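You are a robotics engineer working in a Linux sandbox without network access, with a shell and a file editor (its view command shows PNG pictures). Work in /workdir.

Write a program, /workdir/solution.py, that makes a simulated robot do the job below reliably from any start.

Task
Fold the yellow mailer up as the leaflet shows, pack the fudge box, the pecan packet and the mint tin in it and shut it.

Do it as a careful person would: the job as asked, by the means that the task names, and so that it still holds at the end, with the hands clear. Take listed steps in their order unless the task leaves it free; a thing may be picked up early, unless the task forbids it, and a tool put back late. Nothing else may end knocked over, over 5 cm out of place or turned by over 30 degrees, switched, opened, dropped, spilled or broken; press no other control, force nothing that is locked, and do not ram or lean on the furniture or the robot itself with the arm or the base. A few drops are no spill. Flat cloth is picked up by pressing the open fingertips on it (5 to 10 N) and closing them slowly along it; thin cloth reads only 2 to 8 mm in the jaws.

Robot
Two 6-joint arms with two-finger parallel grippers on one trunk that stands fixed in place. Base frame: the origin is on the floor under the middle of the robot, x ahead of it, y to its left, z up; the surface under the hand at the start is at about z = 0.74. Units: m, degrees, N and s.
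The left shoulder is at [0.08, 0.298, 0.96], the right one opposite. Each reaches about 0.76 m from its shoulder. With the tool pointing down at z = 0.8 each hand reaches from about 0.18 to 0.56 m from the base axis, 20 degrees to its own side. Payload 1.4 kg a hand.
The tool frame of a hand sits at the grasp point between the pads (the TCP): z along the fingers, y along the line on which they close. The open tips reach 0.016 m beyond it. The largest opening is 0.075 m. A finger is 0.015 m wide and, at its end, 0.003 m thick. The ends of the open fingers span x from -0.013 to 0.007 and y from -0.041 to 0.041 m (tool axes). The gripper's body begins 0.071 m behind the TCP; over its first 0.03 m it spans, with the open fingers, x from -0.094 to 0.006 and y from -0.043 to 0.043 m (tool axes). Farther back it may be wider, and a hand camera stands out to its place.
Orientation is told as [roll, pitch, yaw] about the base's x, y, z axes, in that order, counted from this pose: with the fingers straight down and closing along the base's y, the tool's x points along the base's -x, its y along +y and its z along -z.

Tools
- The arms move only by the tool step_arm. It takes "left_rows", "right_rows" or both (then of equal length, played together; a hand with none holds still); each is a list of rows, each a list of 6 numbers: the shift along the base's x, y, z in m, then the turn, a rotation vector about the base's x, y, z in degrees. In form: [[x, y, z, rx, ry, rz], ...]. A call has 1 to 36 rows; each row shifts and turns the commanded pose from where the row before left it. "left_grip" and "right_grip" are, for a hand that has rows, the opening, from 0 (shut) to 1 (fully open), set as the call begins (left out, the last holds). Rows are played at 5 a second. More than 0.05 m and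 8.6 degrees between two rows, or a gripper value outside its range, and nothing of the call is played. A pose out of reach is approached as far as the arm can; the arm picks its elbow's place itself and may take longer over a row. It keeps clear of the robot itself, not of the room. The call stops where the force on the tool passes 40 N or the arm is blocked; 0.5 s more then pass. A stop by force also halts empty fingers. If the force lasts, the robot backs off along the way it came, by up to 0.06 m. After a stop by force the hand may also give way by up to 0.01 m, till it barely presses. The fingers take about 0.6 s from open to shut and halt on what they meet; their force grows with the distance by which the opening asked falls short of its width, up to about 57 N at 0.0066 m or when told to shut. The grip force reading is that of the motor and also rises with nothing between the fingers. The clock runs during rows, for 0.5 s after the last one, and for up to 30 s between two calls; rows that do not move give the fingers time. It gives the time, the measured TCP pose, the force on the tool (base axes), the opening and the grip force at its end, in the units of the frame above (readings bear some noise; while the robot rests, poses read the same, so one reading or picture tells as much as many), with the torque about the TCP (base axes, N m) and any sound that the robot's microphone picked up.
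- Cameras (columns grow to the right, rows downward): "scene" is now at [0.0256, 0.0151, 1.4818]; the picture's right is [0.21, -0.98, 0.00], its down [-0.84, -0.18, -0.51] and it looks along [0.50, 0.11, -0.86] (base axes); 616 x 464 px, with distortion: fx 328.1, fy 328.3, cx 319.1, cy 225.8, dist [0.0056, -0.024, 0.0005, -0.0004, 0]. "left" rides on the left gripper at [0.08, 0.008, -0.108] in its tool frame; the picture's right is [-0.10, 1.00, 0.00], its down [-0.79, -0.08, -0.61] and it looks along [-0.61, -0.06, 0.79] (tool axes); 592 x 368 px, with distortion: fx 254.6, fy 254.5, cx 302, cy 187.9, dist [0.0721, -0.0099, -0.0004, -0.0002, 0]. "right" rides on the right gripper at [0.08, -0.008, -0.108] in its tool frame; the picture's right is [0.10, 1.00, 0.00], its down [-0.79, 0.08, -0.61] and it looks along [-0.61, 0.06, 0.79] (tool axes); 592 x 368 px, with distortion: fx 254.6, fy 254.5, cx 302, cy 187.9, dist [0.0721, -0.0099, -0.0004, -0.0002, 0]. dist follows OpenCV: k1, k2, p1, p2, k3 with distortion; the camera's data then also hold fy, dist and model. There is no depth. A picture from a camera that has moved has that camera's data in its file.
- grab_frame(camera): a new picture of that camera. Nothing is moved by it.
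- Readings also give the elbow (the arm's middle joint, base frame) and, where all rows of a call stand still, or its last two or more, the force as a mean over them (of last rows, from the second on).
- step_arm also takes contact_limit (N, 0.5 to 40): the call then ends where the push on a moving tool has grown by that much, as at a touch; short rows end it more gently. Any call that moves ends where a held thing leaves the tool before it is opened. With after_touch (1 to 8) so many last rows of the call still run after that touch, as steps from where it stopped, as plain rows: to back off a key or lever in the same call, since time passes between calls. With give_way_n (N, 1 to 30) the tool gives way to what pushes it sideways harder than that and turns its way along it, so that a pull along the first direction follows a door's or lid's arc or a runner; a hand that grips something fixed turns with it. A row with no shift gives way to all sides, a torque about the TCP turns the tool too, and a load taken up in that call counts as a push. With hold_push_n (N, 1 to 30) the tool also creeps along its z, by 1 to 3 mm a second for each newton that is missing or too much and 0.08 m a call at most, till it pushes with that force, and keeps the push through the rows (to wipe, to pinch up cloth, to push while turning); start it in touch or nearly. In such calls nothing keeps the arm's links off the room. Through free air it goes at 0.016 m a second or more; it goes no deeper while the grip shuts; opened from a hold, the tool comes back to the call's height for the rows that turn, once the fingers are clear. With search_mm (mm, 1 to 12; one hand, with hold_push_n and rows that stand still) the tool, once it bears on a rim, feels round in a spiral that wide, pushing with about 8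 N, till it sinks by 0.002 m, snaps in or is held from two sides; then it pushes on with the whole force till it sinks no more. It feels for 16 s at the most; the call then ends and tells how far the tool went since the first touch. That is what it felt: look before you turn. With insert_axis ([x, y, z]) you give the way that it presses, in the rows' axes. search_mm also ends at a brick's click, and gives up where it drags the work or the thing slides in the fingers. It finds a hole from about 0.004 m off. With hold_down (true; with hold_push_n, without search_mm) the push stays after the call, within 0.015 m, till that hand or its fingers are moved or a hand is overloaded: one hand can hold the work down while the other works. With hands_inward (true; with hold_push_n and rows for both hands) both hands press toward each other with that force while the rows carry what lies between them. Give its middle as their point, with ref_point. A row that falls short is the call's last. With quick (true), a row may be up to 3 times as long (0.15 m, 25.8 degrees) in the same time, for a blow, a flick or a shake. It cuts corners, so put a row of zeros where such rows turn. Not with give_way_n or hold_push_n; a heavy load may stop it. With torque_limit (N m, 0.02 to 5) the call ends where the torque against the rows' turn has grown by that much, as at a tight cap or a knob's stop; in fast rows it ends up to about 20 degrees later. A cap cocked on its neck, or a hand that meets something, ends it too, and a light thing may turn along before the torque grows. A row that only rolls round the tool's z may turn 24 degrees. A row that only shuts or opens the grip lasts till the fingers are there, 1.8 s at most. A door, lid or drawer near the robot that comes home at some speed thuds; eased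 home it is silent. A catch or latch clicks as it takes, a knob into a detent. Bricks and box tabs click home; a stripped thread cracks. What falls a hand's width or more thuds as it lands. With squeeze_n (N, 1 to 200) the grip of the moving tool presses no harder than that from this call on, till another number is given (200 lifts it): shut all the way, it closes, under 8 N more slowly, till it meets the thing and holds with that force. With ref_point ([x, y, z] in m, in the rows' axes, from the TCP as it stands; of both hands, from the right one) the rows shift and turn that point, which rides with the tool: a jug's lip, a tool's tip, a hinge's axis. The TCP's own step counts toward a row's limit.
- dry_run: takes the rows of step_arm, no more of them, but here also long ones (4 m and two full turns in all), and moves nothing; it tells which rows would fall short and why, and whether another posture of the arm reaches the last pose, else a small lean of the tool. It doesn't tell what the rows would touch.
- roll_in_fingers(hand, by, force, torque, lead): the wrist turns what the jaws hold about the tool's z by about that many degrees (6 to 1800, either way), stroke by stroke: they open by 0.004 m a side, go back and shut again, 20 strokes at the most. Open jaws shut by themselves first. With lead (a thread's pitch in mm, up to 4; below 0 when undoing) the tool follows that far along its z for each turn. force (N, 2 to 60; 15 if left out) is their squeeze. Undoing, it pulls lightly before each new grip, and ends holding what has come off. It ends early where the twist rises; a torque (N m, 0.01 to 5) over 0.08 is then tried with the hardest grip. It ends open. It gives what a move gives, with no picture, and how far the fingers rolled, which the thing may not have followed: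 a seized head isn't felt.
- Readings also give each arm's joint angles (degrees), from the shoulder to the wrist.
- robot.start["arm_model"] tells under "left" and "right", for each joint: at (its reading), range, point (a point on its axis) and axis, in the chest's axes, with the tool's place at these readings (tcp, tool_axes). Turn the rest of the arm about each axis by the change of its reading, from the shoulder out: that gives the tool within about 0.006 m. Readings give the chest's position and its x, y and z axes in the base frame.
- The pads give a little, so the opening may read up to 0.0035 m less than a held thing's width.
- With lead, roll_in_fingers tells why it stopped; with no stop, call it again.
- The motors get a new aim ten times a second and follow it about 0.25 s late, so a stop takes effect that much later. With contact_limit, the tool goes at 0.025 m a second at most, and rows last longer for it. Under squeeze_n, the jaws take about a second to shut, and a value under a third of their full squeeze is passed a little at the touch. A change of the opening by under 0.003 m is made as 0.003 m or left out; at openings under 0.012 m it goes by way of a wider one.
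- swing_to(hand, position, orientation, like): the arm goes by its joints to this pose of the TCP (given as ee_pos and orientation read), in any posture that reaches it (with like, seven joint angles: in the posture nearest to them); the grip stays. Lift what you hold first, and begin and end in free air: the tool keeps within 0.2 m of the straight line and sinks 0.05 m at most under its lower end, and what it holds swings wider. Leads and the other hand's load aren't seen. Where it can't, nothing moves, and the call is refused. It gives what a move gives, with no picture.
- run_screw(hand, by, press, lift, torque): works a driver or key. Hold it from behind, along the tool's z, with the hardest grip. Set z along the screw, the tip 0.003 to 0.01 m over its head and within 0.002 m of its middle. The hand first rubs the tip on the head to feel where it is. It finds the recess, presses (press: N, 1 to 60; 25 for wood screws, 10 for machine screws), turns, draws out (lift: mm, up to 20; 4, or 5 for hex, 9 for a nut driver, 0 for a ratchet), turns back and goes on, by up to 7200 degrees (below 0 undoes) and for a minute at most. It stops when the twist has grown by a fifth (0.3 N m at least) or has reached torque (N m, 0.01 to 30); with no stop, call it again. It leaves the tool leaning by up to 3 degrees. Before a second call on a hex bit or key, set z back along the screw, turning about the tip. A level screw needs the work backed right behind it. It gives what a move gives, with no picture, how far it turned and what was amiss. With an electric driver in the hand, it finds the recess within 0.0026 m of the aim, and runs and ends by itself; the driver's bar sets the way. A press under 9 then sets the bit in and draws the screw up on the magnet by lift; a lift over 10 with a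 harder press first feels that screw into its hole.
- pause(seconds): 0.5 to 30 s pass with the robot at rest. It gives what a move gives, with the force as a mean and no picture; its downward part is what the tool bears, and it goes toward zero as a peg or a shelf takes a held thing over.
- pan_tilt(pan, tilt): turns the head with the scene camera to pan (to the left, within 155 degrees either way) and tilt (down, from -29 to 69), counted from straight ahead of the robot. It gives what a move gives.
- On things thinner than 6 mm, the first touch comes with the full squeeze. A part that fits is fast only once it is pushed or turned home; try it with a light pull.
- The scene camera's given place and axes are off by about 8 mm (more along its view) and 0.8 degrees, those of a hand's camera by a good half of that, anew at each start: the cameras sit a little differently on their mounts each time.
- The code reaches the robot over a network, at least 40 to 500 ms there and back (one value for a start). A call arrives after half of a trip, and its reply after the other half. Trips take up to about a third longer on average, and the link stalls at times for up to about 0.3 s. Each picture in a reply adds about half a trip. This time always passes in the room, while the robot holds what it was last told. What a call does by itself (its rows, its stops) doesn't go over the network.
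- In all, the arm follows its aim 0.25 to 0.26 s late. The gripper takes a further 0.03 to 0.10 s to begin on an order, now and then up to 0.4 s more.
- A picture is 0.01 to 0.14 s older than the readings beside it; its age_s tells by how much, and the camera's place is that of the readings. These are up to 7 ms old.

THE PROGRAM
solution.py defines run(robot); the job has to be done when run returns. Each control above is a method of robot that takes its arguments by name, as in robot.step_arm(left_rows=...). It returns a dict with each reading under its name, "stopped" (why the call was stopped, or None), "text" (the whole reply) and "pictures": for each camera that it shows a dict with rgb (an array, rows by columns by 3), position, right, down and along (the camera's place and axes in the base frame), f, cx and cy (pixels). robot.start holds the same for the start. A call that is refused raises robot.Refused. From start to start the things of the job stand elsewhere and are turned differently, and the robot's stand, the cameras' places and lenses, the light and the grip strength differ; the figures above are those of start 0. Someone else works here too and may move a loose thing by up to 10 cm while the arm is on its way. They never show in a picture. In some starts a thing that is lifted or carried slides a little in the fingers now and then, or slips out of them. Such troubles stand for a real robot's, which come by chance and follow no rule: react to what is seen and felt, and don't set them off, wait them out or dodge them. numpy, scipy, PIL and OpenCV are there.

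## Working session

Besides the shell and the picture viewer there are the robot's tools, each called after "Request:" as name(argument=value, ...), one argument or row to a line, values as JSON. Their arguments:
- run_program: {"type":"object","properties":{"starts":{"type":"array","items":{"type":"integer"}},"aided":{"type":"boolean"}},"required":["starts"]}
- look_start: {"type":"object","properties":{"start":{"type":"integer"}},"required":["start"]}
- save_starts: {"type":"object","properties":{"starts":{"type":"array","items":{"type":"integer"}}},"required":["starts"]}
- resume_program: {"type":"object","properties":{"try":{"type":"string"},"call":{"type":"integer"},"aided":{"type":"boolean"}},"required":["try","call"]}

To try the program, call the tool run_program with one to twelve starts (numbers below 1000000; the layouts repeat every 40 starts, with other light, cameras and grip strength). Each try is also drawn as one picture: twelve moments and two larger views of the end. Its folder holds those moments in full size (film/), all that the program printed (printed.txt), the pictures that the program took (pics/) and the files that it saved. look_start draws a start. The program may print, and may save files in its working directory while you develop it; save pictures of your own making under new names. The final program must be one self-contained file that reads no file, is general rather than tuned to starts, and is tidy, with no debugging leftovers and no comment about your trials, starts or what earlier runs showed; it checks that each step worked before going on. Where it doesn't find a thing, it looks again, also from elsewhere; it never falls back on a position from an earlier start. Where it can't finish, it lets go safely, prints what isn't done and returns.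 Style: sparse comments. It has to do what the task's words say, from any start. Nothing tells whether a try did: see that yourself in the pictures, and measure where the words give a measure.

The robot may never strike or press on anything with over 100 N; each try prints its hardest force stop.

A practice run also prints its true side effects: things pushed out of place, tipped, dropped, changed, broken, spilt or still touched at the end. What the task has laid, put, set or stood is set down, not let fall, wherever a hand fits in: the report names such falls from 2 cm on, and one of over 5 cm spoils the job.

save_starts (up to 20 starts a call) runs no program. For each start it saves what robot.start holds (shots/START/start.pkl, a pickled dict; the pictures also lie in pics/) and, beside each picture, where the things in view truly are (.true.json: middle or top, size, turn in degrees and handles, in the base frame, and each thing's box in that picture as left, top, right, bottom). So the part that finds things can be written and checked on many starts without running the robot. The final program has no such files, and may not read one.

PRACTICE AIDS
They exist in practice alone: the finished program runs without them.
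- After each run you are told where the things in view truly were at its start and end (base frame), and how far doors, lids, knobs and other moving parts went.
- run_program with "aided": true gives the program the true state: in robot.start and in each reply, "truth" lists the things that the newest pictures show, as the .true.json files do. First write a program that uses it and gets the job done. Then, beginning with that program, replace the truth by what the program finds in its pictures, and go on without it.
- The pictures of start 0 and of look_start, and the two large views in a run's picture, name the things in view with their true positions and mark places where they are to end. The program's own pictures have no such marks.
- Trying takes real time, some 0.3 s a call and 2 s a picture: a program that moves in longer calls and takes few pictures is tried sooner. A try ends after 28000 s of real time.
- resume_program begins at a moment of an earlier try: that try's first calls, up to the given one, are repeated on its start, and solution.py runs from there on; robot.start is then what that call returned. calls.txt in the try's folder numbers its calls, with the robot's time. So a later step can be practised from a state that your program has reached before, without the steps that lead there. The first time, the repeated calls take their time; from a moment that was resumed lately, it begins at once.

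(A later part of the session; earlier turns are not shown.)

```bash
cd /workdir && cat core.py
```

```text
import re
from contextlib import suppress
from copy import copy
from itertools import product

import cv2
import numpy as np
from scipy.spatial.transform import Rotation

LEFT, RIGHT = 'left', 'right'
HANDS = (LEFT, RIGHT)
OTHER = {LEFT: RIGHT, RIGHT: LEFT}
SIGN = {LEFT: -1, RIGHT: 1}
X, Y, Z = np.eye(3)
DOWN = np.diag([-1., 1., -1.])
TIP = np.array([-.002, 0, .016])
JOINTS = [0, 1, 3, 4, 5, 6]
FRICTION = np.radians([.28, 1.05, .82, .7, .7, .75])
STIFFNESS = np.array([80, 80, 80, 10, 10, 10.])
MOST_GIVE = np.radians(8)


class Trouble(Exception):
    pass


class OutOfReach(Trouble):
    pass


class Moved(Trouble):
    pass


class Hopeless(Trouble):
    pass


def cos(deg):
    return np.cos(np.radians(deg))


def sin(deg):
    return np.sin(np.radians(deg))


def wrap(deg, period=360):
    return (deg + period / 2) % period - period / 2


def unit(v):
    return np.asarray(v, float) / np.linalg.norm(v)


def rotation(v):
    return cv2.Rodrigues(np.asarray(v, float))[0]


def turn(axis, deg):
    return rotation(np.radians(deg) * np.asarray(axis, float))


def rotvec(R):
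    v = np.array([R[2, 1] - R[1, 2], R[0, 2] - R[2, 0], R[1, 0] - R[0, 1]]) / 2
    s = np.linalg.norm(v)
    return v if s < 1e-9 else v * np.arctan2(s, (np.trace(R) - 1) / 2) / s


class Chain:
    """An arm's kinematics; error holds its joints' offsets and the shift and turn of its shoulder."""

    def __init__(self, start, name, error=np.zeros(12)):
        model = start['arm_model'][name]
        chest = np.array(start['chest axes']).T
        C, shoulder = rotation(error[9:]) @ chest, np.array(model['point'][0])
        origin = start['chest position'] + chest @ shoulder + error[6:9]
        self.q0 = np.radians(np.array(model['at'])[JOINTS]) - error[:6]
        self.low, self.high = np.radians(np.array(model['range'])[JOINTS]).T
        self.points = (np.array(model['point'])[JOINTS] - shoulder) @ C.T + origin
        self.axes = [unit(C @ a) for a in np.array(model['axis'])[JOINTS]]
        self.R0 = Rotation.from_matrix(C @ np.array(model['tool_axes']).T).as_matrix()
        self.tip0 = C @ (model['tcp'] - shoulder) + origin + self.R0 @ TIP

    def forward(self, q):
        R, t, axes, points = np.eye(3), np.zeros(3), [], []
        for axis, point, angle in zip(self.axes, self.points, q - self.q0):
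            axes.append(R @ axis)
            points.append(R @ point + t)
            R = R @ rotation(axis * angle)
            t = points[-1] - R @ point
        tip = R @ self.tip0 + t
        return tip, R @ self.R0, np.array(axes), np.cross(axes, tip - points)

    def solve(self, tip, R, q, slack=0., weight=.2):
        low, high = self.low - slack, self.high + slack
        for _ in range(40):
            p, Rq, axes, levers = self.forward(q)
            error = np.r_[tip - p, weight * rotvec(R @ Rq.T)]
            J = np.hstack([levers, weight * axes])
            for _ in range(3):
                dq = np.linalg.solve(J @ J.T + 1e-5 * np.eye(6), J @ error)
                stuck = (q <= low) & (dq < 0) | (q >= high) & (dq > 0)
                if not stuck.any():
                    break
                J[stuck] = 0
            if error @ error < 1e-10 or np.abs(dq).max() < 1e-5:
                break
            q = np.clip(q + dq * min(1, .4 / np.abs(dq).max()), low, high)
        return q, np.linalg.norm(error)

    def nearly(self, tip, R, q):
        """A posture that reaches the point, with the hand turned a little otherwise where it has to be."""
        exact, error = self.solve(tip, R, q)
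        if error > 5e-4:
            exact, error = self.solve(tip, R, q, -.02, .02)
        if error > .005:
            raise OutOfReach(f'a hand cannot reach {np.round(tip, 3)}')
        return exact


class Arm:
    """One arm as its motors read and as it really stands, and the aim that it was last given."""

    def __init__(self, start, name):
        self.name = name
        self.read = self.real = Chain(start, name)
        self.rest(start)

    def rest(self, reply):
        self.command, self.q, self.drag, self.force = self.pose(reply), self.joints(reply), np.zeros(6), np.zeros(6)

    def pose(self, reply):
        R = Rotation.from_euler('xyz', reply[self.name + '_orientation'], degrees=True).as_matrix() @ DOWN
        return np.array(reply[self.name + '_ee_pos']), R

    def joints(self, reply):
        p, R = self.pose(reply)
        return self.read.solve(p + R @ TIP, R, np.radians(np.array(reply[self.name + '_joint angles'])[JOINTS]), .1)[0]

    def place(self, q=None):
        return self.real.forward(self.q if q is None else q)[:2]

    def posture(self, tip, R):
        for seed in (self.q, np.radians([0, 40, 80, 40, 90, 0]), np.radians([0, 40, 60, 40, 90 + 40 * SIGN[self.name], 0])):
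            q, error = self.real.solve(tip, R, seed)
            if error < 5e-4:
                return q
        raise OutOfReach(f'the {self.name} hand cannot reach {np.round(tip, 3)}')

    def room(self, q):
        """How far a posture is from the joints' ends in degrees, and from the robot's body in like measure."""
        tip, R = self.read.forward(q)[:2]
        wrist, camera, *corners = tip + np.array([(0, 0, -.2), (.083, 0, -.128), (-.094, -.043, -.11), (-.094, .043, -.11)]) @ R.T
        gaps = (max(tip[0] - .21, min(tip[0] - .1, abs(tip[1]) - .17)), max(wrist[0] - .185, abs(wrist[1]) - .45), max(camera[0] - .14, abs(camera[1]) - .42),
                max(camera[0] - .18, abs(camera[1]) - .2, camera[2] - .865), np.linalg.norm((wrist - self.read.points[0])[:2]) - .175,
                *[max(x - .175, abs(y) - .2, z - .915) for x, y, z in corners])
        return min(np.degrees(np.r_[q - self.real.low, self.real.high - q, q[2] - .4, 1.1 + SIGN[self.name] * q[0]]).min(), 400 * min(gaps))

    def margin(self, poses):
        try:
            q, least = self.posture(*poses[0][:2]), 90
        except OutOfReach:
            return -1
        for pose in poses:
            q, error = self.real.solve(*pose[:2], q)
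            least = min(least, self.room(q) if error < 5e-4 else -1)
        return least

    def aim(self, q, drag, force):
        """The TCP command that holds posture q against the joints' friction and pushes with this force."""
        axes, levers = self.real.forward(q)[2:]
        give = np.hstack([levers, axes]) @ force / STIFFNESS
        q = q + FRICTION * drag + give / max(1, np.abs(give).max() / MOST_GIVE)
        tip, R = self.read.forward(np.clip(q, self.read.low + .002, self.read.high - .002))[:2]
        return tip - R @ TIP, R


class Body:
    """Moves the fingertips along waypoints (tip, axes, force); None keeps what was."""

    def __init__(self, robot):
        self.robot = robot
        self.reply = robot.start
        self.loaded, self.sounds = False, ''
        self.arm = {h: Arm(robot.start, h) for h in HANDS}

    def call(self, name, **args):
        reply = getattr(self.robot, name)(**args)
        self.reply = {**self.reply, **reply}
        self.sounds += ''.join(re.findall('heard:.*', reply['text']))
        return self.reply

    def felt(self, hand):
        arm = self.arm[hand]
        return arm.place(arm.joints(self.reply))

    def tip(self, hand):
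        return self.felt(hand)[0]

    def trace(self, hand, waypoints, step):
        arm = self.arm[hand]
        q, (tip, R), force, track = arm.q, arm.place(), arm.force, []
        for waypoint in waypoints:
            goal = [old if new is None else np.array(new, float) for new, old in zip(list(waypoint) + [None] * 2, (tip, R, force))]
            swing, goal[2] = rotvec(goal[1] @ R.T), np.r_[goal[2], 0, 0, 0][:6]
            n = int(max(np.linalg.norm(goal[0] - tip) / step, np.linalg.norm(swing) / .1, np.linalg.norm(goal[2] - force) / 3) - .01) + 1
            for u in np.arange(1, n + 1) / n:
                q = arm.real.nearly(tip + u * (goal[0] - tip), rotation(u * swing) @ R, q)
                track.append((q, force + u * (goal[2] - force)))
            tip, R, force = goal
        return track

    def move(self, hand, *waypoints, step=.03, hold=0, **options):
        return self.play({hand: self.trace(hand, waypoints, step)}, hold, **{(f'{hand}_grip' if k == 'grip' else k): v for k, v in options.items()})

    def follow(self, hand, waypoints):
        """Leads the fingertips against a resistance: the aim runs ahead by what they have stayed behind."""
        lead = np.zeros(3)
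        for tip, R, force in waypoints:
            self.move(hand, (tip + lead, R, force), step=.006)
            self.say('follow '+str(np.round(self.R.T@(tip-self.tip(hand))*1e3).astype(int)), hand)
            lead = np.clip(lead + .7 * (tip - self.tip(hand)), -.03, .03)

    def swing(self, hand, tip, R, shift=0):
        """The way to a pose, or to a place so far from it, by the joints, as a track."""
        arm = self.arm[hand]
        goal = arm.real.nearly(tip + shift, R, arm.posture(tip, R))
        start, R0 = arm.place()
        n = int(max(np.abs(goal - arm.q).max() / .13, np.linalg.norm(tip + shift - start) / .04, np.linalg.norm(rotvec(R @ R0.T)) / .12)) + 1
        return [(arm.q + (goal - arm.q) * k / n, np.zeros(6)) for k in range(1, n + 1)]

    def glide(self, hand, tip, R):
        """Like a swing, but the fingertips keep to the straight line."""
        arm, track = self.arm[hand], self.swing(hand, tip, R)
        line = np.linspace(arm.place()[0], tip, len(track) + 1)[1:]
        return [(arm.real.nearly(point, arm.place(q)[1], q), force) for point, (q, force) in zip(line, track)]

    def play(self, tracks, hold=0, patience=3, **options):
        """Plays tracks of postures and pushes; tells whether they ran to their end without the touch that was asked for."""
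        length = max(map(len, tracks.values())) + hold
        states = {h: [(self.arm[h].q, self.arm[h].drag, self.arm[h].force, self.arm[h].command)] for h in tracks}
        for i in range(length):
            new = {}
            for h, track in tracks.items():
                q, force = track[min(i, len(track) - 1)]
                last = states[h][-1]
                drag = np.clip(last[1] + (q - last[0]) / np.radians(.15), -1, 1)
                p, R = self.arm[h].aim(q, drag, force)
                new[h] = q, drag, force, p - last[3][0], rotvec(R @ last[3][1].T)
            parts = int(max(max(np.linalg.norm(s[3]) / .049, np.linalg.norm(s[4]) / .146) for s in new.values())) + 1
            for h, (q, drag, force, shift, swing) in new.items():
                for _ in range(parts):
                    p, R = states[h][-1][3]
                    states[h].append((q, drag, force, (p + shift / parts, rotation(swing / parts) @ R)))
        count = len(next(iter(states.values()))) - 1
        for first in range(0, count, 36):
            last = min(first + 36, count)
            for h, track in states.items():
                poses = [s[3] for s in track[first:last + 1]]
                options[h + '_rows'] = [np.r_[b[0] - a[0], np.degrees(rotvec(b[1] @ a[1].T))].tolist() for a, b in zip(poses, poses[1:])]
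                arm = self.arm[h]
                arm.q, arm.drag, arm.force, arm.command = track[last]
            text, stopped = map(self.call('step_arm', **options).get, ('text', 'stopped'))
            slipped = re.search(r'row (\d+).*left the tool', text)
            if stopped or slipped:
                self.halted(tracks)
            paused = not self.loaded and slipped or not stopped and re.search(r'row (\d+):[^;]*; short by 0.0(0[0-8])? m and [0-4]\.', text)
            if paused and patience:
                done = min(first + int(paused[1]), count)
                for h, track in states.items():
                    arm = self.arm[h]
                    arm.q, arm.drag, arm.force, arm.command = *track[done][:3], arm.pose(self.reply) if slipped else track[done][3]
                return self.play({h: [(s[0], s[2]) for s in track[done:]] for h, track in states.items()}, 0, patience - 1, **options)
            if 'out of reach' in text:
                for h in tracks:
                    self.arm[h].rest(self.reply)
                raise OutOfReach('a move fell short')
            if stopped and 'contact_limit' not in options:
                raise Trouble(stopped)
            if stopped:
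                return False
        return True

    def halted(self, moving):
        """A stop leaves the aims of both hands where the hands are; one that was holding takes its aim up again."""
        for hand in moving:
            self.arm[hand].rest(self.reply)
        for hand in set(HANDS) - set(moving):
            self.arm[hand].command = self.arm[hand].pose(self.reply)
            if self.arm[hand].force.any():
                self.move(hand, (None,))

    def settle(self, hand):
        """Gives a hand in free air its aim anew, since stops and rows that fall a little short shift it."""
        p, R = self.arm[hand].command
        with suppress(self.robot.Refused):
            self.call('swing_to', hand=hand, position=p.tolist(), orientation=Rotation.from_matrix(R @ DOWN).as_euler('xyz', degrees=True).tolist(),
                      like=list(self.reply[hand + '_joint angles']))
```

```bash
cd /workdir && sed -n 286,324p steps.py; echo ------; cat sight.py
```

```text
    def leads(self, wall):
        """Ways to take the mailer by a flap toward a place from which this wall is raised: the best for each place and sense of turning."""
        plans = {}
        flaps = [*FRONTS, *self.ears('back').values(), *self.ears('front').values()] if self.angles['front'] < 25 else FRONTS
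        for flap in flaps:
            goals = [self.wall_start(hand, wall) for hand, ear in self.ears(wall).items() if flap.parent != wall or flap is ear]
            cost = 6 * (flap.panel == 'front') + 8 * (self.angles[flap.panel] < 12)
            for hand, lean, camera in product(HANDS, (0, -18, 18), (1, -1)):
                if self.flap_room(hand, flap, lean, camera, (70, 85)) > 5:
                    for goal, sense in product(goals, (0, -360)):
                        (left, effort), stages = self.plan_carry(hand, flap.grip(85, 0, lean, camera), goal, (goal[2] - self.lay()[2]) % 360 + sense)
                        plans.setdefault((goal[2], sense), []).append(((left, effort + cost), stages, hand, flap, lean, camera))
        return sorted((min(ways, key=lambda plan: plan[0]) for ways in plans.values()), key=lambda plan: plan[0])

    def plan_lead(self, wall):
        """The first of the fewest leads after which this wall can be raised."""
        queue = [(self, None)]
        for state, first in queue:
            for plan in state.leads(wall):
                (_, stages, _, flap, *_), future = plan, copy(state)
                (future.t, future.R), future.angles = laid(*stages[-1]), {**state.angles, flap.panel: max(state.angles[flap.panel], 42)}
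                if future.ready_hand(wall):
                    return first or plan
                if len(queue) < 14 and len(stages) > 2:
                    queue.append((future, first or plan))
        return queue[1][1] if queue[1:] else None

    def draw(self, spot, way):
        """Presses the fingertips on something that lies on the table and draws it along."""
        hand, heading, plans = LEFT if spot[1] > 0 else RIGHT, np.degrees(np.arctan2(way[1], way[0])), []
        for lean, aside, camera in product((15, 30, 42, 55), (0, -35, 35), (90, -90)):
            R = hand_axes(slope(90 - lean, heading + aside), slope(0, heading + aside + camera))
            plans.append((min(self.arm[hand].margin([(spot, R), (spot + .03 * Z, R), (spot + way, R)]), 16) - lean / 25 - abs(aside) / 50, R))
        self.note('draw', max(p[0] for p in plans), np.argmax([p[0] for p in plans]))
        R = max(plans, key=lambda plan: plan[0])[1]
        self.hover(hand, spot, R, 0, .07 * Z + .03 * unit(way))
        self.move(hand, (spot + .02 * Z, R), (spot,), (None, None, -7 * Z), step=.01, hold=1)
        self.say('on', hand)
------
from see import *

VANTAGES = (55, 90, 180, .13), (75, 150, 120, .1), (55, 135, 230, .11), (70, 110, 70, .11), (40, 80, 170, .14)


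def apart(shape, t, yaw):
    """How far, in mm, the mailer's flaps lie from where that place and turn would have them."""
    return np.linalg.norm(shape.t - t) / MM + 2 * abs(wrap(shape.yaw - yaw))


def hand_axes(back, camera):
    """Tool axes from the direction fingertip to wrist and the side on which the camera is to be."""
    z = -unit(back)
    x = unit(camera - z * (z @ camera))
    return np.array([x, np.cross(z, x), z]).T


def slope(elevation, azimuth):
    return np.array([cos(elevation) * cos(azimuth), cos(elevation) * sin(azimuth), sin(elevation)])


def vantage(target, back, camera, distance):
    """A pose from which a hand's camera sees the target past the fingertips."""
    R = hand_axes(back, camera)
    return target - distance * R @ unit([-.082, 0, .124]), R


class Sight(Body):
    """Keeps the mailer's frame (t, R), and fits the arms and cameras to pictures of the flat blank."""

    def __init__(self, robot):
        super().__init__(robot)
        self.start = {key: robot.start[key] for key in ('arm_model', 'chest axes', 'chest position')}
        self.error = {h: np.zeros(18) for h in HANDS}
        self.scene_error, self.backdrop = (np.zeros(3), np.eye(3)), 0
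        self.angles, self.doubts = dict.fromkeys(PANELS, 0.), {}

    def mount(self, hand, error):
        """A hand camera's place and axes, seen from the fingertips."""
        s = -SIGN[hand]
        along = unit([-.609, -.06 * s, .791])
        right = unit(np.cross([-.787, -.078 * s, -.612], along))
        return [.08, .0078 * s, -.1083] - TIP + error[12:15], rotation(error[15:]) @ np.array([right, np.cross(along, right), along]).T

    def look(self, camera):
        return self.view(camera, self.call('grab_frame', camera=camera)['pictures'][camera])

    def view(self, camera, picture):
        view = View(picture)
        if camera == 'scene':
            view.p, view.R = view.p + self.scene_error[0], self.scene_error[1] @ view.R
            view.hidden |= self.backdrop
            for hand in HANDS:
                (tip, R), elbow = self.felt(hand), np.array(self.reply[hand + '_elbow'])
                view.hide_hand(tip, R, self.reply[hand + '_grip_width'], 4)
                for limb in ((self.arm[hand].real.points[0], elbow, .075), (elbow, tip + R @ [-.04, 0, -.25], .07), (tip + R @ [-.04, 0, -.13], tip + R @ [-.06, 0, -.22], .08),
                             (tip + R @ [0, 0, -.128], tip + R @ [.083, 0, -.128], .028)):
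                    view.hide_limb(*limb)
            return view
        arm = self.arm[camera]
        place, axes = self.mount(camera, np.zeros(18))
        view.q = arm.read.solve(view.p - view.R @ axes.T @ place, view.R @ axes.T, arm.joints(self.reply), .1)[0]
        view.tip, view.tool = arm.place(view.q)
        place, axes = self.mount(camera, self.error[camera])
        view.p, view.R = view.tip + view.tool @ place, view.tool @ axes
        return view

    def note_backdrop(self, view, leaflet):
        """Keeps which pixels tell nothing of the mailer: the robot's chest, and yellow things beyond the work."""
        x, y = np.meshgrid(*map(np.arange, view.hidden.shape[::-1]))
        ground = view.on_plane(np.stack([x, y], -1), TABLE).reshape(*x.shape, 3)
        beyond = ((ground - leaflet[0]) @ unit(np.cross(leaflet[1] - leaflet[0], Z)) > .008) | (abs(ground[..., 1]) > .58)
        self.backdrop = cv2.dilate(np.uint8(beyond & (view.share > .33)), np.ones((5, 5))) | (ground[..., 0] < .21)

    def away(self, *hands):
        self.play({h: self.swing(h, np.array([.25, -SIGN[h] * .45, 1.]), turn(Y, -20) @ DOWN) for h in hands or HANDS})

    def shoot(self, hand):
        view, width = self.look(hand), self.reply[hand + '_grip_width']
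        corners = [np.array([.0065, s * (width / 2 + .001), 0]) for s in ((-1, 1) if width > .01 else (0,))]
        tips = [(corner, view.apex(view.project(view.tip + view.tool @ corner))) for corner in corners]
        view.hide_hand(view.tip, view.tool, width)
        t, yaw, _ = find_blank(view, self.t, 48, self.yaw() + np.arange(-8, 9, 2))
        fits = (copy(view), t, turn(Z, yaw)), (copy(view), self.t, self.R)
        share, view, t, R = max(((place_camera(*fit), *fit) for fit in fits), key=lambda fit: fit[0])
        if share > .65:
            return dict(hand=hand, q=view.q, p=R.T @ (view.p - t), R=R.T @ view.R, lens=(view.K, view.dist), tips=[tip for tip in tips if tip[1] is not None])

    def yaw(self):
        return np.degrees(np.arctan2(self.R[1, 0], self.R[0, 0]))

    def adjust(self, shots, seen_from_above):
        """Fits the arms' errors and the blank's place to the hand cameras' shots."""
        spread = np.r_[[.035] * 6, [.003] * 3, [.009] * 3, [.007] * 3, [.008] * 3]
        lens = View.__new__(View)

        def unpack(x):
            return dict(zip(HANDS, x[:36].reshape(2, 18) * spread)), seen_from_above.t + np.r_[.02 * x[36:38], 0], turn(Z, seen_from_above.yaw + 3 * x[38])

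        def residuals(x):
            errors, t, R = unpack(x)
            chains, parts = {h: Chain(self.start, h, errors[h][:12]) for h in HANDS}, [x / 1.5]
            for shot in shots:
                tip, tool = chains[shot['hand']].forward(shot['q'])[:2]
                (lens.p, lens.R), (lens.K, lens.dist) = self.mount(shot['hand'], errors[shot['hand']]), shot['lens']
                seen = R @ shot['R'] @ lens.R.T
                parts += [(t + R @ shot['p'] - seen @ lens.p - tip) / .002, rotvec(seen @ tool.T) / .008]
                parts += [(lens.project(corner) - pixel) / .7 for corner, pixel in shot['tips']]
            return np.concatenate(parts)
        self.error, self.t, self.R = unpack(least_squares(residuals, np.zeros(39), 5))
        for h in HANDS:
            self.arm[h].real = Chain(self.start, h, self.error[h][:12])

    def survey(self):
        """Finds the flat blank and the leaflet from above, then fits both arms and all cameras to the blank."""
        self.away()
        scene = self.look('scene')
        t, yaw, share = find_blank(scene, (.42, 0), 320, range(0, 360, 4))
        if share < .65:
            raise Trouble('the flat mailer is not in sight')
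        blank, shots = Shape(scene, t, yaw, self.angles).fitted(self.angles, {}), []
        self.t, self.R = blank.t, turn(Z, blank.yaw)
        self.align(scene)
        for hand in HANDS:
            s = -SIGN[hand]
            for elevation, azimuth, camera, distance in VANTAGES:
                for pull in (0, .04, .08, .12):
                    target = self.t + self.R @ [0, .02, 0] + pull * unit((self.arm[hand].real.points[0] - self.t) * [1, 1, 0])
                    try:
                        self.play({hand: self.swing(hand, *vantage(target, slope(elevation, s * azimuth), slope(0, s * camera), distance))}, 3, **{hand + '_grip': 1})
                    except OutOfReach:
                        continue
                    shot = self.shoot(hand)
                    if apart(find_mailer(self.look('scene'), blank.t, blank.yaw, self.angles, {})[0], blank.t, blank.yaw) > 12:
                        raise Moved('the mailer has moved')
                    if shot:
                        shots.append(shot)
                        self.adjust(shots, blank)
                    break
            self.away(hand)
            if sum(shot['hand'] == hand for shot in shots) < 2:
                raise Trouble(f'the {hand} camera does not see the mailer')
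        scene = self.look('scene')
        if apart(find_mailer(scene, blank.t, blank.yaw, self.angles, {})[0], blank.t, blank.yaw) > 4:
            raise Moved('the mailer has moved')
        self.align(scene)
        self.surveyed()

    def align(self, scene):
        """Fits the scene camera to the blank, and finds the leaflet with it."""
        place_camera(scene, self.t, self.R, (.01, .025))
        self.scene_error = scene.p - scene.told[0], scene.R @ scene.told[1].T
        score, foot = find_leaflet(scene)
        if score < .8:
            raise Trouble('the leaflet is not in sight')
        self.foot, self.edge = foot, foot[:, 0].mean() - .46
        self.note_backdrop(scene, foot)

    def expect(self, panel, angle, doubt=3):
        self.angles[panel], self.doubts[panel] = angle, doubt

    def glance(self):
        shape, share = find_mailer(self.look('scene'), self.t, self.yaw(), self.angles, self.doubts)
        self.seen(shape, share)
        return shape, share

    def locate(self):
        """Finds the mailer and the angles of its doubtful panels from above; tells how far it is from where it was thought to be."""
        shape, share = self.glance()
        if share < .6:
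            raise Trouble('the mailer does not look as it should')
        moved = apart(shape, self.t, self.yaw())
        self.t, self.R = shape.t, turn(Z, shape.yaw)
        self.angles.update({name: shape.angles[name] for name, doubt in self.doubts.items() if doubt > 5})
        self.doubts = {name: min(doubt, 10) for name, doubt in self.doubts.items()}
        return moved
```

```bash
cd /workdir && cat pack.py; echo -----; cat full.py; echo ----; cat build.py; ls; cat tmp/shut_wrap.py
```

```text
from steps import *

LEAN = 33


def grasp(middle, yaw, lean):
    """The grip across an item whose underside has this middle; the hand leans along it, toward yaw."""
    along = slope(0, yaw)
    return middle + (.006 + .0065 * abs(sin(lean))) * Z - .005 * sin(lean) * along, hand_axes(Z * cos(lean) + along * sin(lean), along)


class Packer(Folder):
    def views(self):
        yield self.look('scene')
        for (x, y, z, pitch), hand in product(((.24, .42, .9, 15), (.26, .2, .92, 15), (.45, .36, .98, -15)), HANDS):
            self.hover(hand, np.array([x, -SIGN[hand] * y, z]), turn(Y, pitch) @ DOWN, 0, 0)
            view = self.look(hand)
            self.away(hand)
            yield view

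    def loose(self, view, name):
        """The middle of the item's underside and its turn, if the view shows it on the table outside the box."""
        _, middle, yaw = find_item(view, name, (.47, 0), (340, 620), range(0, 180, 12), 3)
        fits = {other: find_item(view, other, middle, 6, yaw + np.arange(-10, 11, 2), 1) for other in ITEMS}
        self.seen_item(name, *fits[name])
        outside = (abs((middle - self.t) @ self.R)[:2] > (.1, .06)).any()
        if outside and fits[name][0] >= max(1.15, *[fit[0] for fit in fits.values()]):
            return fits[name][1:]

    def spot(self, *names):
        found = dict.fromkeys(names)
        for view in self.views():
            found = {name: place or self.loose(view, name) for name, place in found.items()}
            if all(found.values()):
                self.items.update(found)
                return
        raise Trouble(f'the {next(name for name in names if not found[name])} is not in sight')

    def grasp_room(self, hand, middle, yaw, lean):
        tip, R = grasp(middle, yaw, lean)
        return self.arm[hand].margin([(tip, R), (tip + .035 * Z, R), (tip - .06 * R[:, 2] + .02 * Z, R)])

    def gap(self, name, place):
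        return min([np.linalg.norm(middle - place) for other, (middle, _) in self.items.items() if other != name], default=1)

    def plan_grasp(self, name, leans):
        middle, yaw = self.items[name]
        if self.gap(name, middle) < .085:
            return None
        hands = HANDS if middle[1] > 0 else HANDS[::-1]
        for need in (10, 8 if LEAN in leans else 3):
            for hand in hands[:1 + (abs(middle[1]) < .1)]:
                for lean in leans:
                    room, best = max((self.grasp_room(hand, middle, a, lean), a) for a in (yaw, yaw + 180))
                    if room > need and (name, lean) not in self.shunned:
                        return hand, best, lean

    def pick(self, name, hand, yaw, lean):
        middle = self.items[name][0]
        tip, R = grasp(middle, yaw, lean)
        self.hover(hand, tip, R, .075, .02 * Z - .06 * R[:, 2])
        self.move(hand, (None,))
        score, middle, yaw = find_item(self.look(hand), name, middle, 20, yaw + np.arange(-24, 25, 2), 1)
        self.seen_item(name, score, middle, yaw)
        if score < 1:
            raise Moved(f'the {name} is not where it was')
        tip, R = grasp(middle, yaw, lean)
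        self.follow(hand, [(tip - gap * R[:, 2], R, 0 * Z) for gap in (.04, .03, .022, 0)])
        self.move(hand, (None,), grip=0, squeeze_n=15, hold=6)
        self.say('grip', hand)
        self.check_load(hand, name)
        self.loaded = True
        self.move(hand, (tip + .032 * Z,), step=.02)

    def check_load(self, hand, name):
        if abs(self.width(hand) - MM * ITEMS[name][1]) > .006:
            raise Trouble(f'the {name} is not in the fingers')

    def set_down(self, hand, name, middle, yaw, lean):
        tip, R = grasp(middle, yaw, lean)
        self.move(hand, (tip + .01 * Z, R), (tip - .002 * Z,), (None, None, -2 * Z), step=.01, hold=1)
        self.say('set', hand)
        self.check_load(hand, name)
        if self.tip(hand)[2] > tip[2] + .009:
            return False
        self.loaded = False
        self.move(hand, (tip, R, 0 * Z), grip=(ITEMS[name][1] + 16) / 75, squeeze_n=200, hold=3)
        return True

    def clearance(self, middle):
        """How far a place is to the side of the room that the mailer needs where it lies and where it is turned."""
        if self.angles['front'] > 25:
            return min(np.linalg.norm(middle[:2] - box) for box in (self.t[:2], STATION)) - .25
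        blank = self.t + self.outline() @ self.R.T
        return min(np.linalg.norm(middle[:2] - (.38, 0)) - .36, np.linalg.norm((blank - middle)[:, :2], axis=1).min() - .09, abs(middle[1]) - .24)

    def berth(self, name, hand, lean):
        """A free place at that hand's side, where it can set the item down now and take it for packing later."""
        places = [np.array([x, -SIGN[hand] * y, TABLE]) for x in np.arange(self.edge + .06, min(self.foot[:, 0].min() - .07, .55), .02) for y in np.arange(.26, .47, .02)]
        places = [p for p in places if self.gap(name, p) > .105]
        places.sort(key=lambda p: np.linalg.norm(p - self.items[name][0]) - 8 * min(self.clearance(p), .02))
        for later, now in ((14, 12), (14, 4), (8, 3)):
            for place in places:
                for yaw in 180 + SIGN[hand] * np.array([20, 45]):
                    if self.grasp_room(hand, place, yaw, LEAN) > later and self.grasp_room(hand, place, yaw, lean) > now:
                        return place, yaw
        raise Trouble(f'there is no room for the {name}')

    def rake(self, name):
        """Draws an item that no hand can grip toward where one can, clear of the others."""
        middle = self.items[name][0]
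        goal = np.array([self.inland(.4), np.copysign(.3, middle[1]), TABLE])
        ways = [length * slope(0, heading) for length in (.05, .08, .11) for heading in range(0, 360, 20)]
        way = min(ways, key=lambda way: np.linalg.norm(middle + way - goal) - 2 * sum(min(self.gap(name, middle + way * u), .105) for u in (.5, 1)))
        self.draw(middle + MM * ITEMS[name][2] * Z, way)

    def park(self, name):
        for _ in range(4):
            plan = self.plan_grasp(name, (0, 12, 24, -15, -30))
            if plan:
                break
            self.rake(name)
            self.shunned.clear()
            self.spot(name)
        else:
            raise Trouble(f'the {name} is out of reach')
        hand, _, lean = plan
        place, yaw = self.berth(name, hand, lean)
        try:
            self.pick(name, *plan)
        except OutOfReach:
            self.shunned.add((name, lean))
            raise
        self.play({hand: self.glide(hand, *grasp(place + .032 * Z, yaw, lean))})
        if not self.set_down(hand, name, place, yaw, lean):
            raise Trouble(f'the {name} does not come down')
        self.lift(hand, .08 * Z)
        self.away(hand)
        self.items[name] = place, yaw

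    def clear_table(self):
        self.locate()
        self.spot(*ITEMS)
        for name in sorted(ITEMS, key=lambda name: self.clearance(self.items[name][0])):
            middle = self.items[name][0]
            if self.clearance(middle) < -.01 and self.clearance(self.berth(name, LEFT if middle[1] > 0 else RIGHT, 0)[0]) > self.clearance(middle) + .02:
                self.park(name)
                self.locate()

    def packed(self, name, floor):
        view = self.look('scene')
        fit = find_item(view, name, self.t, (26, 60), range(0, 180, 10), 2, TABLE + MM * floor)
        self.seen_item(name, *fit)
        centre = view.grid(self.point(LEFT, 0, 8, 0), 15, 3, TABLE + MM * (floor + ITEMS[name][2]))[1]
        if fit[0] < .2 or (view.sample(view.share, centre) < .42).mean() < .25:
            return False
        return floor < 10 or not any(self.loose(other, name) for other in ([view] if fit[0] > 1.1 else self.views()))

    def make_ready(self, name):
        """Sees to it that the item lies where it can be taken with the lean that the box needs."""
        self.spot(name)
        off = self.items[name][0] - self.t
        if np.linalg.norm(off) < .19:
            hand = RIGHT if off[1] > 0 else LEFT
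            self.hold_side(hand)
            self.slide(hand, -SIGN[hand] * .12)
        if not self.plan_grasp(name, [LEAN]) or self.clearance(self.items[name][0]) < 0:
            self.park(name)
            self.locate()
            self.spot(name)

    def lay_in(self, name, floor):
        plan = self.plan_grasp(name, [LEAN])
        if not plan:
            raise Trouble(f'the {name} does not lie as it should')
        hand, aim = plan[0], (105 - ITEMS[name][0]) / 4
        self.pick(name, *plan)
        self.locate()

        def at(x, y, z):
            return grasp(self.point(hand, x, y, z), self.yaw() - 90, LEAN)
        self.play({hand: self.glide(hand, *at(240, -20, 32))})
        self.move(hand, at(170, -20, 38), at(150, -20, 82), at(20, -20, 82), at(0, -5, 82))
        for y in (aim, aim + 8, aim - 8):
            self.move(hand, (*at(0, y, 78), 0 * Z), step=.01, hold=1)
            self.say('over', hand)
            if self.set_down(hand, name, self.point(hand, 0, 13, floor), self.yaw() - 90, LEAN):
                break
        else:
            raise Trouble(f'the {name} does not come down')
        self.move(hand, at(0, 0, floor + 30), at(0, -20, 90), at(160, -30, 110), step=.025)
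        self.away(hand)

    def pack(self, name, floor):
        """Lays an item into the box, on what lies there, with its underside so many mm above the table."""
        if not self.packed(name, floor):
            self.make_ready(name)
            self.centre()
            self.lay_in(name, floor)
            self.locate()
            if not self.packed(name, floor):
                raise Trouble(f'the {name} is not in the box')
        del self.items[name]
-----
import sys; sys.path.insert(0,'/workdir')
from dbg import *
from job import *
class B(Dbg,Job): pass
def run(robot):
    b=B(robot); b.dinit(); b.guarded(b.work)
----
"""Joins the parts into one file, without the logging."""
import re,sys,ast
parts=[]
for f in 'core see sight steps pack job'.split():
    s=open(f'/workdir/{f}.py').read()
    if f!='core': s=re.sub(r'^from \w+(\.\w+)? import .*\n','',s,flags=re.M)
    s=re.sub(r'^ *self\.(say|note|seen|seen_item|surveyed)\(.*\n','',s,flags=re.M)
    parts.append(s.strip('\n'))
s='\n\n\n'.join(parts)+'\n'
s=s.replace('from scipy.spatial','from scipy.ndimage import map_coordinates\nfrom scipy.spatial',1)
s=s.replace("            except Trouble as trouble:\n                self.withdraw","            except Trouble:\n                self.withdraw")
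s='"""Folds the yellow mailer up, packs the fudge box, the pecan packet and the mint tin in it and shuts it."""\n'+s
ast.parse(s); assert not re.search(r'self\.(say|note|seen|where|surveyed)\(',s)
open(sys.argv[1] if len(sys.argv)>1 else '/workdir/solution.py','w').write(s); print(len(s.split('\n')),'lines')
__pycache__
bak
build.py
core.py
dbg.py
dev.py
dev2.py
ed.py
fake.py
final.py
full.py
geo.py
job.py
kin.py
last.sh
lidlog.sh
lk.sh
locklog.sh
model.py
mont.py
old
pack.py
pics
runs
see.py
shots
sight.py
solution.py
start0
steps.py
tmp
vis0.py
import sys; sys.path.insert(0,'/workdir')
from dbg import *
from job import *
class B(Dbg,Job):
    def go(self):
        self.shut()
def run(robot):
    b=B(robot); b.dinit([('093_start0',421),('093_start3',494),('093_start7',423)]); b.guarded(b.go)
```

```bash
cd /workdir && grep -n -E "STEP|TROUBLE|lead|draw" runs/126_start3002/dbg.txt | cut -c1-260 | head -40; cat dbg.py; cat fake.py | head -80
```

```text
1:[1] 1s STEP survey
3:[36] 68s STEP clear_table
14:[47] 89s TROUBLE clear_table the pecan packet is not in the fingers park>pick>check_load
16:[53] 97s STEP clear_table
29:[71] 130s STEP raise_wall front
30:[71] 130s lead [0.   7.88] [   0.42    0.06 -215.  ] left front 0 -1
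41:[107] 207s TROUBLE raise_wall stopped in row 3 (right hand): the arm was blocked (hand on something outside); the commanded pose is now the measured one lead>take>span>move>play
44:[113] 218s STEP raise_wall front
45:[113] 218s lead [0.   7.88] [   0.42    0.06 -215.  ] left front 0 -1
56:[149] 295s TROUBLE raise_wall stopped in row 5 (right hand): the arm was blocked (hand on something outside); the commanded pose is now the measured one lead>take>span>move>play
58:[155] 307s STEP raise_wall front
59:[155] 307s lead [0.   7.93] [   0.42    0.06 -215.  ] left front 0 -1
74:[202] 410s TROUBLE raise_wall the edge of the front was not caught lead>take>span
76:[208] 420s STEP raise_wall front
77:[208] 420s lead [0.   7.92] [   0.42    0.06 -215.  ] left front 0 -1
92:[255] 521s TROUBLE raise_wall the edge of the front was not caught lead>take>span
94:[261] 531s STEP raise_wall front
95:[261] 531s lead [0.   1.73] [   0.42   -0.06 -145.  ] right right back ear 0 -1
107:[290] 595s TROUBLE raise_wall stopped in row 5 (right hand): the force on the tool passed its limit at 40 N (the readings are from after the stop); the commanded pose is now the measured one lead>take>skim>move>play
import sys,pickle,glob,os,time,traceback,datetime
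from core import *
from dev import tsum,SH
np.set_printoptions(precision=4,suppress=True,linewidth=200)
def readlog(d):
    f=open((glob.glob(f'/workdir/runs/{d}/log.pkl') or sorted(glob.glob(f'/workdir/runs/{d}*/log.pkl')))[0],'rb'); o=[]
    while True:
        try: o.append(pickle.load(f))
        except Exception: return o
_out=[None]
import builtins
def print(*a,**k):
    builtins.print(*a,file=_out[0] or sys.stdout,flush=True)
class Dbg:
    def dinit(s,resume=None):
        s.n=0; s.log=open('log.pkl','wb'); s.fake=type(s.robot).__name__=='Fake'; s.digest=[]; s.wall0=datetime.datetime.now()
        if not s.fake: _out[0]=open('dbg.txt','w')
        if isinstance(resume,list):
            def gap(r):
                e=[e for e in readlog(r[0]) if e['n']<=r[1]][-1]['d']
                return np.abs(np.array(e['start']['chest position'])-s.robot.start['chest position']).sum()*1e3+sum(np.abs(np.array(e['reply'][h+'_ee_pos'])-s.robot.start[h+'_ee_pos']).sum()*1e3 for h in HANDS)+abs(e['reply']['time']-s.robot.start['time'])/20
            resume=min(resume,key=gap); print('resumed',resume)
        if resume:
            L=readlog(resume[0]); last=[e for e in L if e['n']<=resume[1] and e['name']!='state' or e['n']==resume[1] and len(resume)>2 and e['args']==resume[2]][-1]
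            last=[e for e in L if e['n']<=resume[1]][-1] if len(resume)==2 else last
            pickle.dump(last,s.log)
            s.__dict__.update(last['d']); s.n=resume[1]; s.digest=[]
            b=glob.glob(f'/workdir/runs/{resume[0]}*/backdrop.pkl')
            if b: s.backdrop=pickle.load(open(b[0],'rb')); pickle.dump(s.backdrop,open('backdrop.pkl','wb'))
            if s.fake:
                for h in HANDS: s.robot.c[h]=list(s.arm[h].command); s.robot.q[h]=s.arm[h].q
    def dump(s,name='state',a=None):
        d={k:v for k,v in s.__dict__.items() if k not in('robot','log','n','fake','backdrop','digest','wall0','left_to_do') and not callable(v)}; d['reply']={k:v for k,v in s.reply.items() if k not in('pictures','arm_model')}
        pickle.dump(dict(n=s.n,name=name,args=a,d=d),s.log); s.log.flush()
    def call(s,name,**a):
        r=super().call(name,**a); s.n+=1
        s.dump(name,a)
        if name=='grab_frame' and not s.fake:
            p=r['pictures'][a['camera']]; pickle.dump(p,open(f"p{s.n:03d}_{a['camera']}.pkl",'wb'))
        ex=' '.join(l for l in r['text'].split('\n') if not l.startswith(('time','left_','right_','chest','head','left joints','right joints')))
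        ex=re.sub(r'stops so far: \d+(, the hardest at \d+ N)?','',ex)
        if ex.strip() and name!='grab_frame': print(f'  <{s.n}>',ex[:200])
        return r
    def say(s,tag,*hs):
        o=f'[{s.n}] {tag} '
        for h in hs:
            t=s.tip(h); e=s.arm[h].place()[0]-t; F=np.array(s.reply[h+'_force'])
            if hasattr(s,'R'): t,e,F=s.R.T@(t-s.t),s.R.T@e,s.R.T@F
            o+=f'{h[0]}{np.round(t*1e3).astype(int)} e{np.round(e*1e3).astype(int)} F{np.round(F).astype(int)} w{s.reply[h+"_grip_width"]*1e3:.1f}/{s.reply[h+"_gripper_force"]:.0f} '.replace('  ',' ').replace('  ',' ').replace('[ ','[')
        print(o,'|',tsum(s.reply)); s.dump()
    def truthpose(s):
        for t in s.reply.get('truth',[]):
            if t['name']=='yellow mailer': return np.array([*t['centre'][:2],.74]),turn(Z,t['yaw'])
    def surveyed(s):
        s.gauge=(np.zeros(3),np.eye(3))
        if s.truthpose(): t,R=s.truthpose(); G=s.R@R.T; s.gauge=(s.t-G@t,G); s.note('SURVEY gauge',(s.t-t)*1e3,np.degrees(rotvec(G))[2:],'foot',s.foot[:,:2].ravel())
        pickle.dump(s.backdrop,open('backdrop.pkl','wb'))
    def note(s,*a):
        o=f"[{s.n}] {s.reply.get('time',0):.0f}s "+' '.join(str(np.round(np.array(x,float),2) if isinstance(x,(tuple,np.ndarray)) else x) for x in a); print(o); s.dump('state',str(a[0]))
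        if a[0] in('TROUBLE','END'): s.digest.append(o+' | '+tsum(s.reply))
    def seen(s,shape,share):
        o=f'[{s.n}] see q{share:.2f} '
        if s.truthpose() and hasattr(s,'gauge'):
            t,R=s.truthpose(); t,R=s.gauge[0]+s.gauge[1]@t,s.gauge[1]@R
            e=R.T@(shape.t-t)*1e3; a=wrap(shape.yaw-np.degrees(np.arctan2(R[1,0],R[0,0]))); o+=f'err({e[0]:.1f},{e[1]:.1f},{a:.1f}) '
            if np.linalg.norm(e)+2*abs(a)>9: s.digest.append(o)
        o+=f'moved {np.linalg.norm(shape.t-s.t)*1e3:.0f}/{wrap(shape.yaw-s.yaw()):.0f} '+' '.join(f'{SHORT[n]}~{shape.angles[n]:.0f}' for n,d in s.doubts.items() if d>5)
        print(o,'|',tsum(s.reply))
    def seen_item(s,name,score,middle,yaw):
        o=f'[{s.n}] item {name} {score:.2f} {middle[:2].round(3)} {yaw:.0f}'
        for t in s.reply.get('truth',[]):
            if t['name']==name: o+=f" err{np.round((middle-s.gauge[0]-s.gauge[1]@t['centre'])[:2]*1e3)} {wrap(yaw-t['yaw'],180):.0f} tilt {t['tilt']}"
        print(o)
    def guarded(s,f,*a):
        try: f(*a)
        except Exception as e:
            traceback.print_exc(file=_out[0] or sys.stdout,limit=-3); s.digest.append(f'[{s.n}] FAILED {e!r}')
        s.note('END',s.wall0.strftime('%H:%M:%S'),datetime.datetime.now().strftime('%H:%M:%S'))
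        builtins.print('DIGEST\n'+'\n'.join(x[:170] for x in s.digest[-8:]))
NAMES={'front wall':'front','back wall':'back','lid':'lid','tuck flap':'flap'}
for h in HANDS: NAMES.update({f'{h} front ear':f'{h} front ear',f'{h} back ear':f'{h} back ear',f'{h} outer wall':f'{h} wall',f'{h} wall top':f'{h} rim',f'{h} inner wall':f'{h} liner',f'{h} lid wing':f'{h} wing'})
SHORT={v:SH[k] for k,v in NAMES.items()}
def where(s): return '>'.join(f.name for f in traceback.extract_tb(sys.exc_info()[2])[2:])
Dbg.where=where
def rest_of_work(s,first):
    real=s.insist; on=[False]
    def insist(step,*a,**k):
        on[0]|=(step.__name__,*a)[:len(first.split())]==tuple(first.split())
        if on[0]: return real(step,*a,**k)
    s.insist=insist; s.surveyed=lambda:None; call=s.call; s.call=lambda n,**k: call(n,**k) if n!='pan_tilt' else None
    s.work(); del s.insist,s.surveyed,s.call
Dbg.rest_of_work=rest_of_work
import pickle,numpy as np,json,glob
from dev import *
class Fake:
    fake=True
    class Refused(Exception): pass
    def __init__(s,start=0):
        s.n=start; s.start=pickle.load(open(f'/workdir/shots/{start}/start.pkl','rb')); s.last=dict(s.start)
        s.K={h:Kin(s.start,h) for h in H}; s.q={h:s.K[h].q0.copy() for h in H}
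        s.c={h:list(s.K[h].fk(s.q[h])) for h in H}; s.t=0; s.T={}; import core; s.C={h:core.Chain(s.start,h) for h in H}
        for f in glob.glob(f'/workdir/shots/{start}/pics/*.true.json'):
            for t in json.load(open(f))['things']: s.T[t['name']]=t
    def rep(s):
        r=dict(s.last); r['stopped']=None; r['text']='heard: click'; r['time']=s.t
        for h in H:
            p,R=s.K[h].fk(s.q[h]); r[h+'_ee_pos']=list(p); r[h+'_orientation']=list(R2ori(R))
            a=np.zeros(7); a[J]=np.degrees(s.q[h]); r[h+'_joint angles']=list(a)
        s.last=r; return r
    def step_arm(s,**k):
        for h in H:
            if h+'_grip' in k:
                assert 0<=k[h+'_grip']<=1
                s.last[h+'_grip_width']=max(.009,.075*k[h+'_grip']); s.last[h+'_gripper_force']=5
            for row in k.get(h+'_rows',[]):
                s.c[h]=[s.c[h][0]+row[:3],Rot.from_rotvec(row[3:],degrees=True).as_matrix()@s.c[h][1]]
                s.q[h]=s.C[h].solve(s.c[h][0]+s.c[h][1]@TIP,s.c[h][1],s.q[h])[0]
        s.t+=.5+.2*max(len(k.get(h+'_rows',[])) for h in H)
        return s.rep()
    def grab_frame(s,camera): return dict(pictures={camera:s.start['pictures'][camera]},text='')
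    def swing_to(s,**k): s.t+=.9; return s.rep()
    def pause(s,seconds): s.t+=seconds; return s.rep()
    def pan_tilt(s,**k): return s.rep()
FEET=pickle.load(open('/workdir/tmp/feet.pkl','rb'))
def blind(start,quiet=True,seed=None,walls=False):
    """The whole job with perfect, made-up perception: finds reach and code errors."""
    import job,pack,sight,dbg,io,contextlib,os
    from core import np,turn,Z
    f=Fake(start); os.chdir('/workdir/tmp'); rng=np.random.default_rng([start,seed or 0]); import time; t0=time.time()
    class B(dbg.Dbg,job.Job):
        def survey(s):
            s.away(); m=f.T['yellow mailer']; s.t,s.R=np.array([*m['centre'][:2],.74]),turn(Z,m['yaw'])
            s.foot=FEET[start].copy()
            if seed is not None:
                g=rng.uniform(-.012,.012,3)*[1,1,0]; s.t=s.t+g; s.foot=s.foot+g+rng.uniform(-.008,.008,(2,3))*[1,1,0]
                if seed%2:
                    for _ in range(50):
                        t=s.t+rng.uniform(.03,.1)*sight.slope(0,rng.uniform(0,360)); R=turn(Z,rng.uniform(-20,20))@s.R; P=t+s.outline()@R.T
                        if t[0]>s.foot[:,0].mean()-.46+.09 and P[:,0].min()>.12 and (np.interp(P[:,1],s.foot[:,1],s.foot[:,0])-P[:,0]).min()>0: s.t,s.R=t,R; break
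            s.leaflet,s.edge=s.foot[:,0].min(),s.foot[:,0].mean()-.46; s.surveyed(); s.digest.append(str(s.lay().round(2)))
            s.items={n:(np.array([*f.T[n]['centre'][:2],.74]),f.T[n]['yaw']) for n in pack.ITEMS if n in f.T}
        def locate(s): return 0
        def let_go(s,h):
            super().let_go(h)
            if seed is not None: s.t=s.t+rng.normal(0,.004,3)*[1,1,0]; s.R=turn(Z,rng.normal(0,2))@s.R
        def fold_ears(s,h):
            if walls: s.hold_front('right'); raise KeyboardInterrupt
            super().fold_ears(h)
        def glance(s): return sight.Shape.__new__(type('S',(sight.Shape,),dict(t=s.t,yaw=s.yaw()))),1
        def look(s,c): return None
        def spot(s,*n): pass
        def check_load(s,*a): pass
        def see_lid(s):
            tip,R=sight.vantage(s.point('right',40,-20,70),s.vector('right',*sight.slope(70,0)),s.vector('right',1,0,0),.14); c=s.point('right',135,-130,170); s.play({'right':s.glide('right',c,R)}); s.move('right',(tip,),(c,)); s.lids=getattr(s,'lids',0)+1; s.angles['lid'],s.angles['flap']=[(70,20),(40,52),(68,100),(90,90)][s.lids-1]; return s.angles['lid'],s.angles['flap']
        def say(s,*a): pass
        def packed(s,n,f): return n in s.__dict__.setdefault('laid',set()) or s.laid.add(n)
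        def rake(s,n):
            super().rake(n); m,y=s.items[n]; s.items[n]=m+.8*s.way,y; s.digest.append('rake '+n+str(s.way.round(2)))
        def draw(s,spot,way): super().draw(spot,way); s.way=way
        def drag(s): super().drag(); s.digest.append('DRAG')
        def park(s,n): super().park(n); s.digest.append(f'park {n[:4]} {s.items[n][0][:2].round(2)}')
        def lead(s,w): super().lead(w); s.digest.append('lead '+w[0])
    pack.find_item=lambda v,n,m,r,yaws,*a:(2,m,np.mean(yaws))
    b=B(f); b.dinit(); o=io.StringIO()
    with contextlib.redirect_stdout(o),contextlib.suppress(KeyboardInterrupt): b.guarded(b.work)
    if not quiet: print('\n'.join(l for l in o.getvalue().split('\n') if 'click' not in l))
    print(start,seed,f'{f.t:.0f}s cpu{time.time()-t0:.0f}',b.n,'; '.join(x[:130] for x in b.digest if 'END' not in x))
if __name__=='__main__':
    import sys,os
    a=[int(x) for x in sys.argv[1:]] or range(40)
    for n in a:
        for seed in eval(os.environ.get('SEEDS','[None]')): blind(n,len(a)>1 or 'SEEDS' in os.environ,seed,'WALLS' in os.environ); sys.stdout.flush()
```

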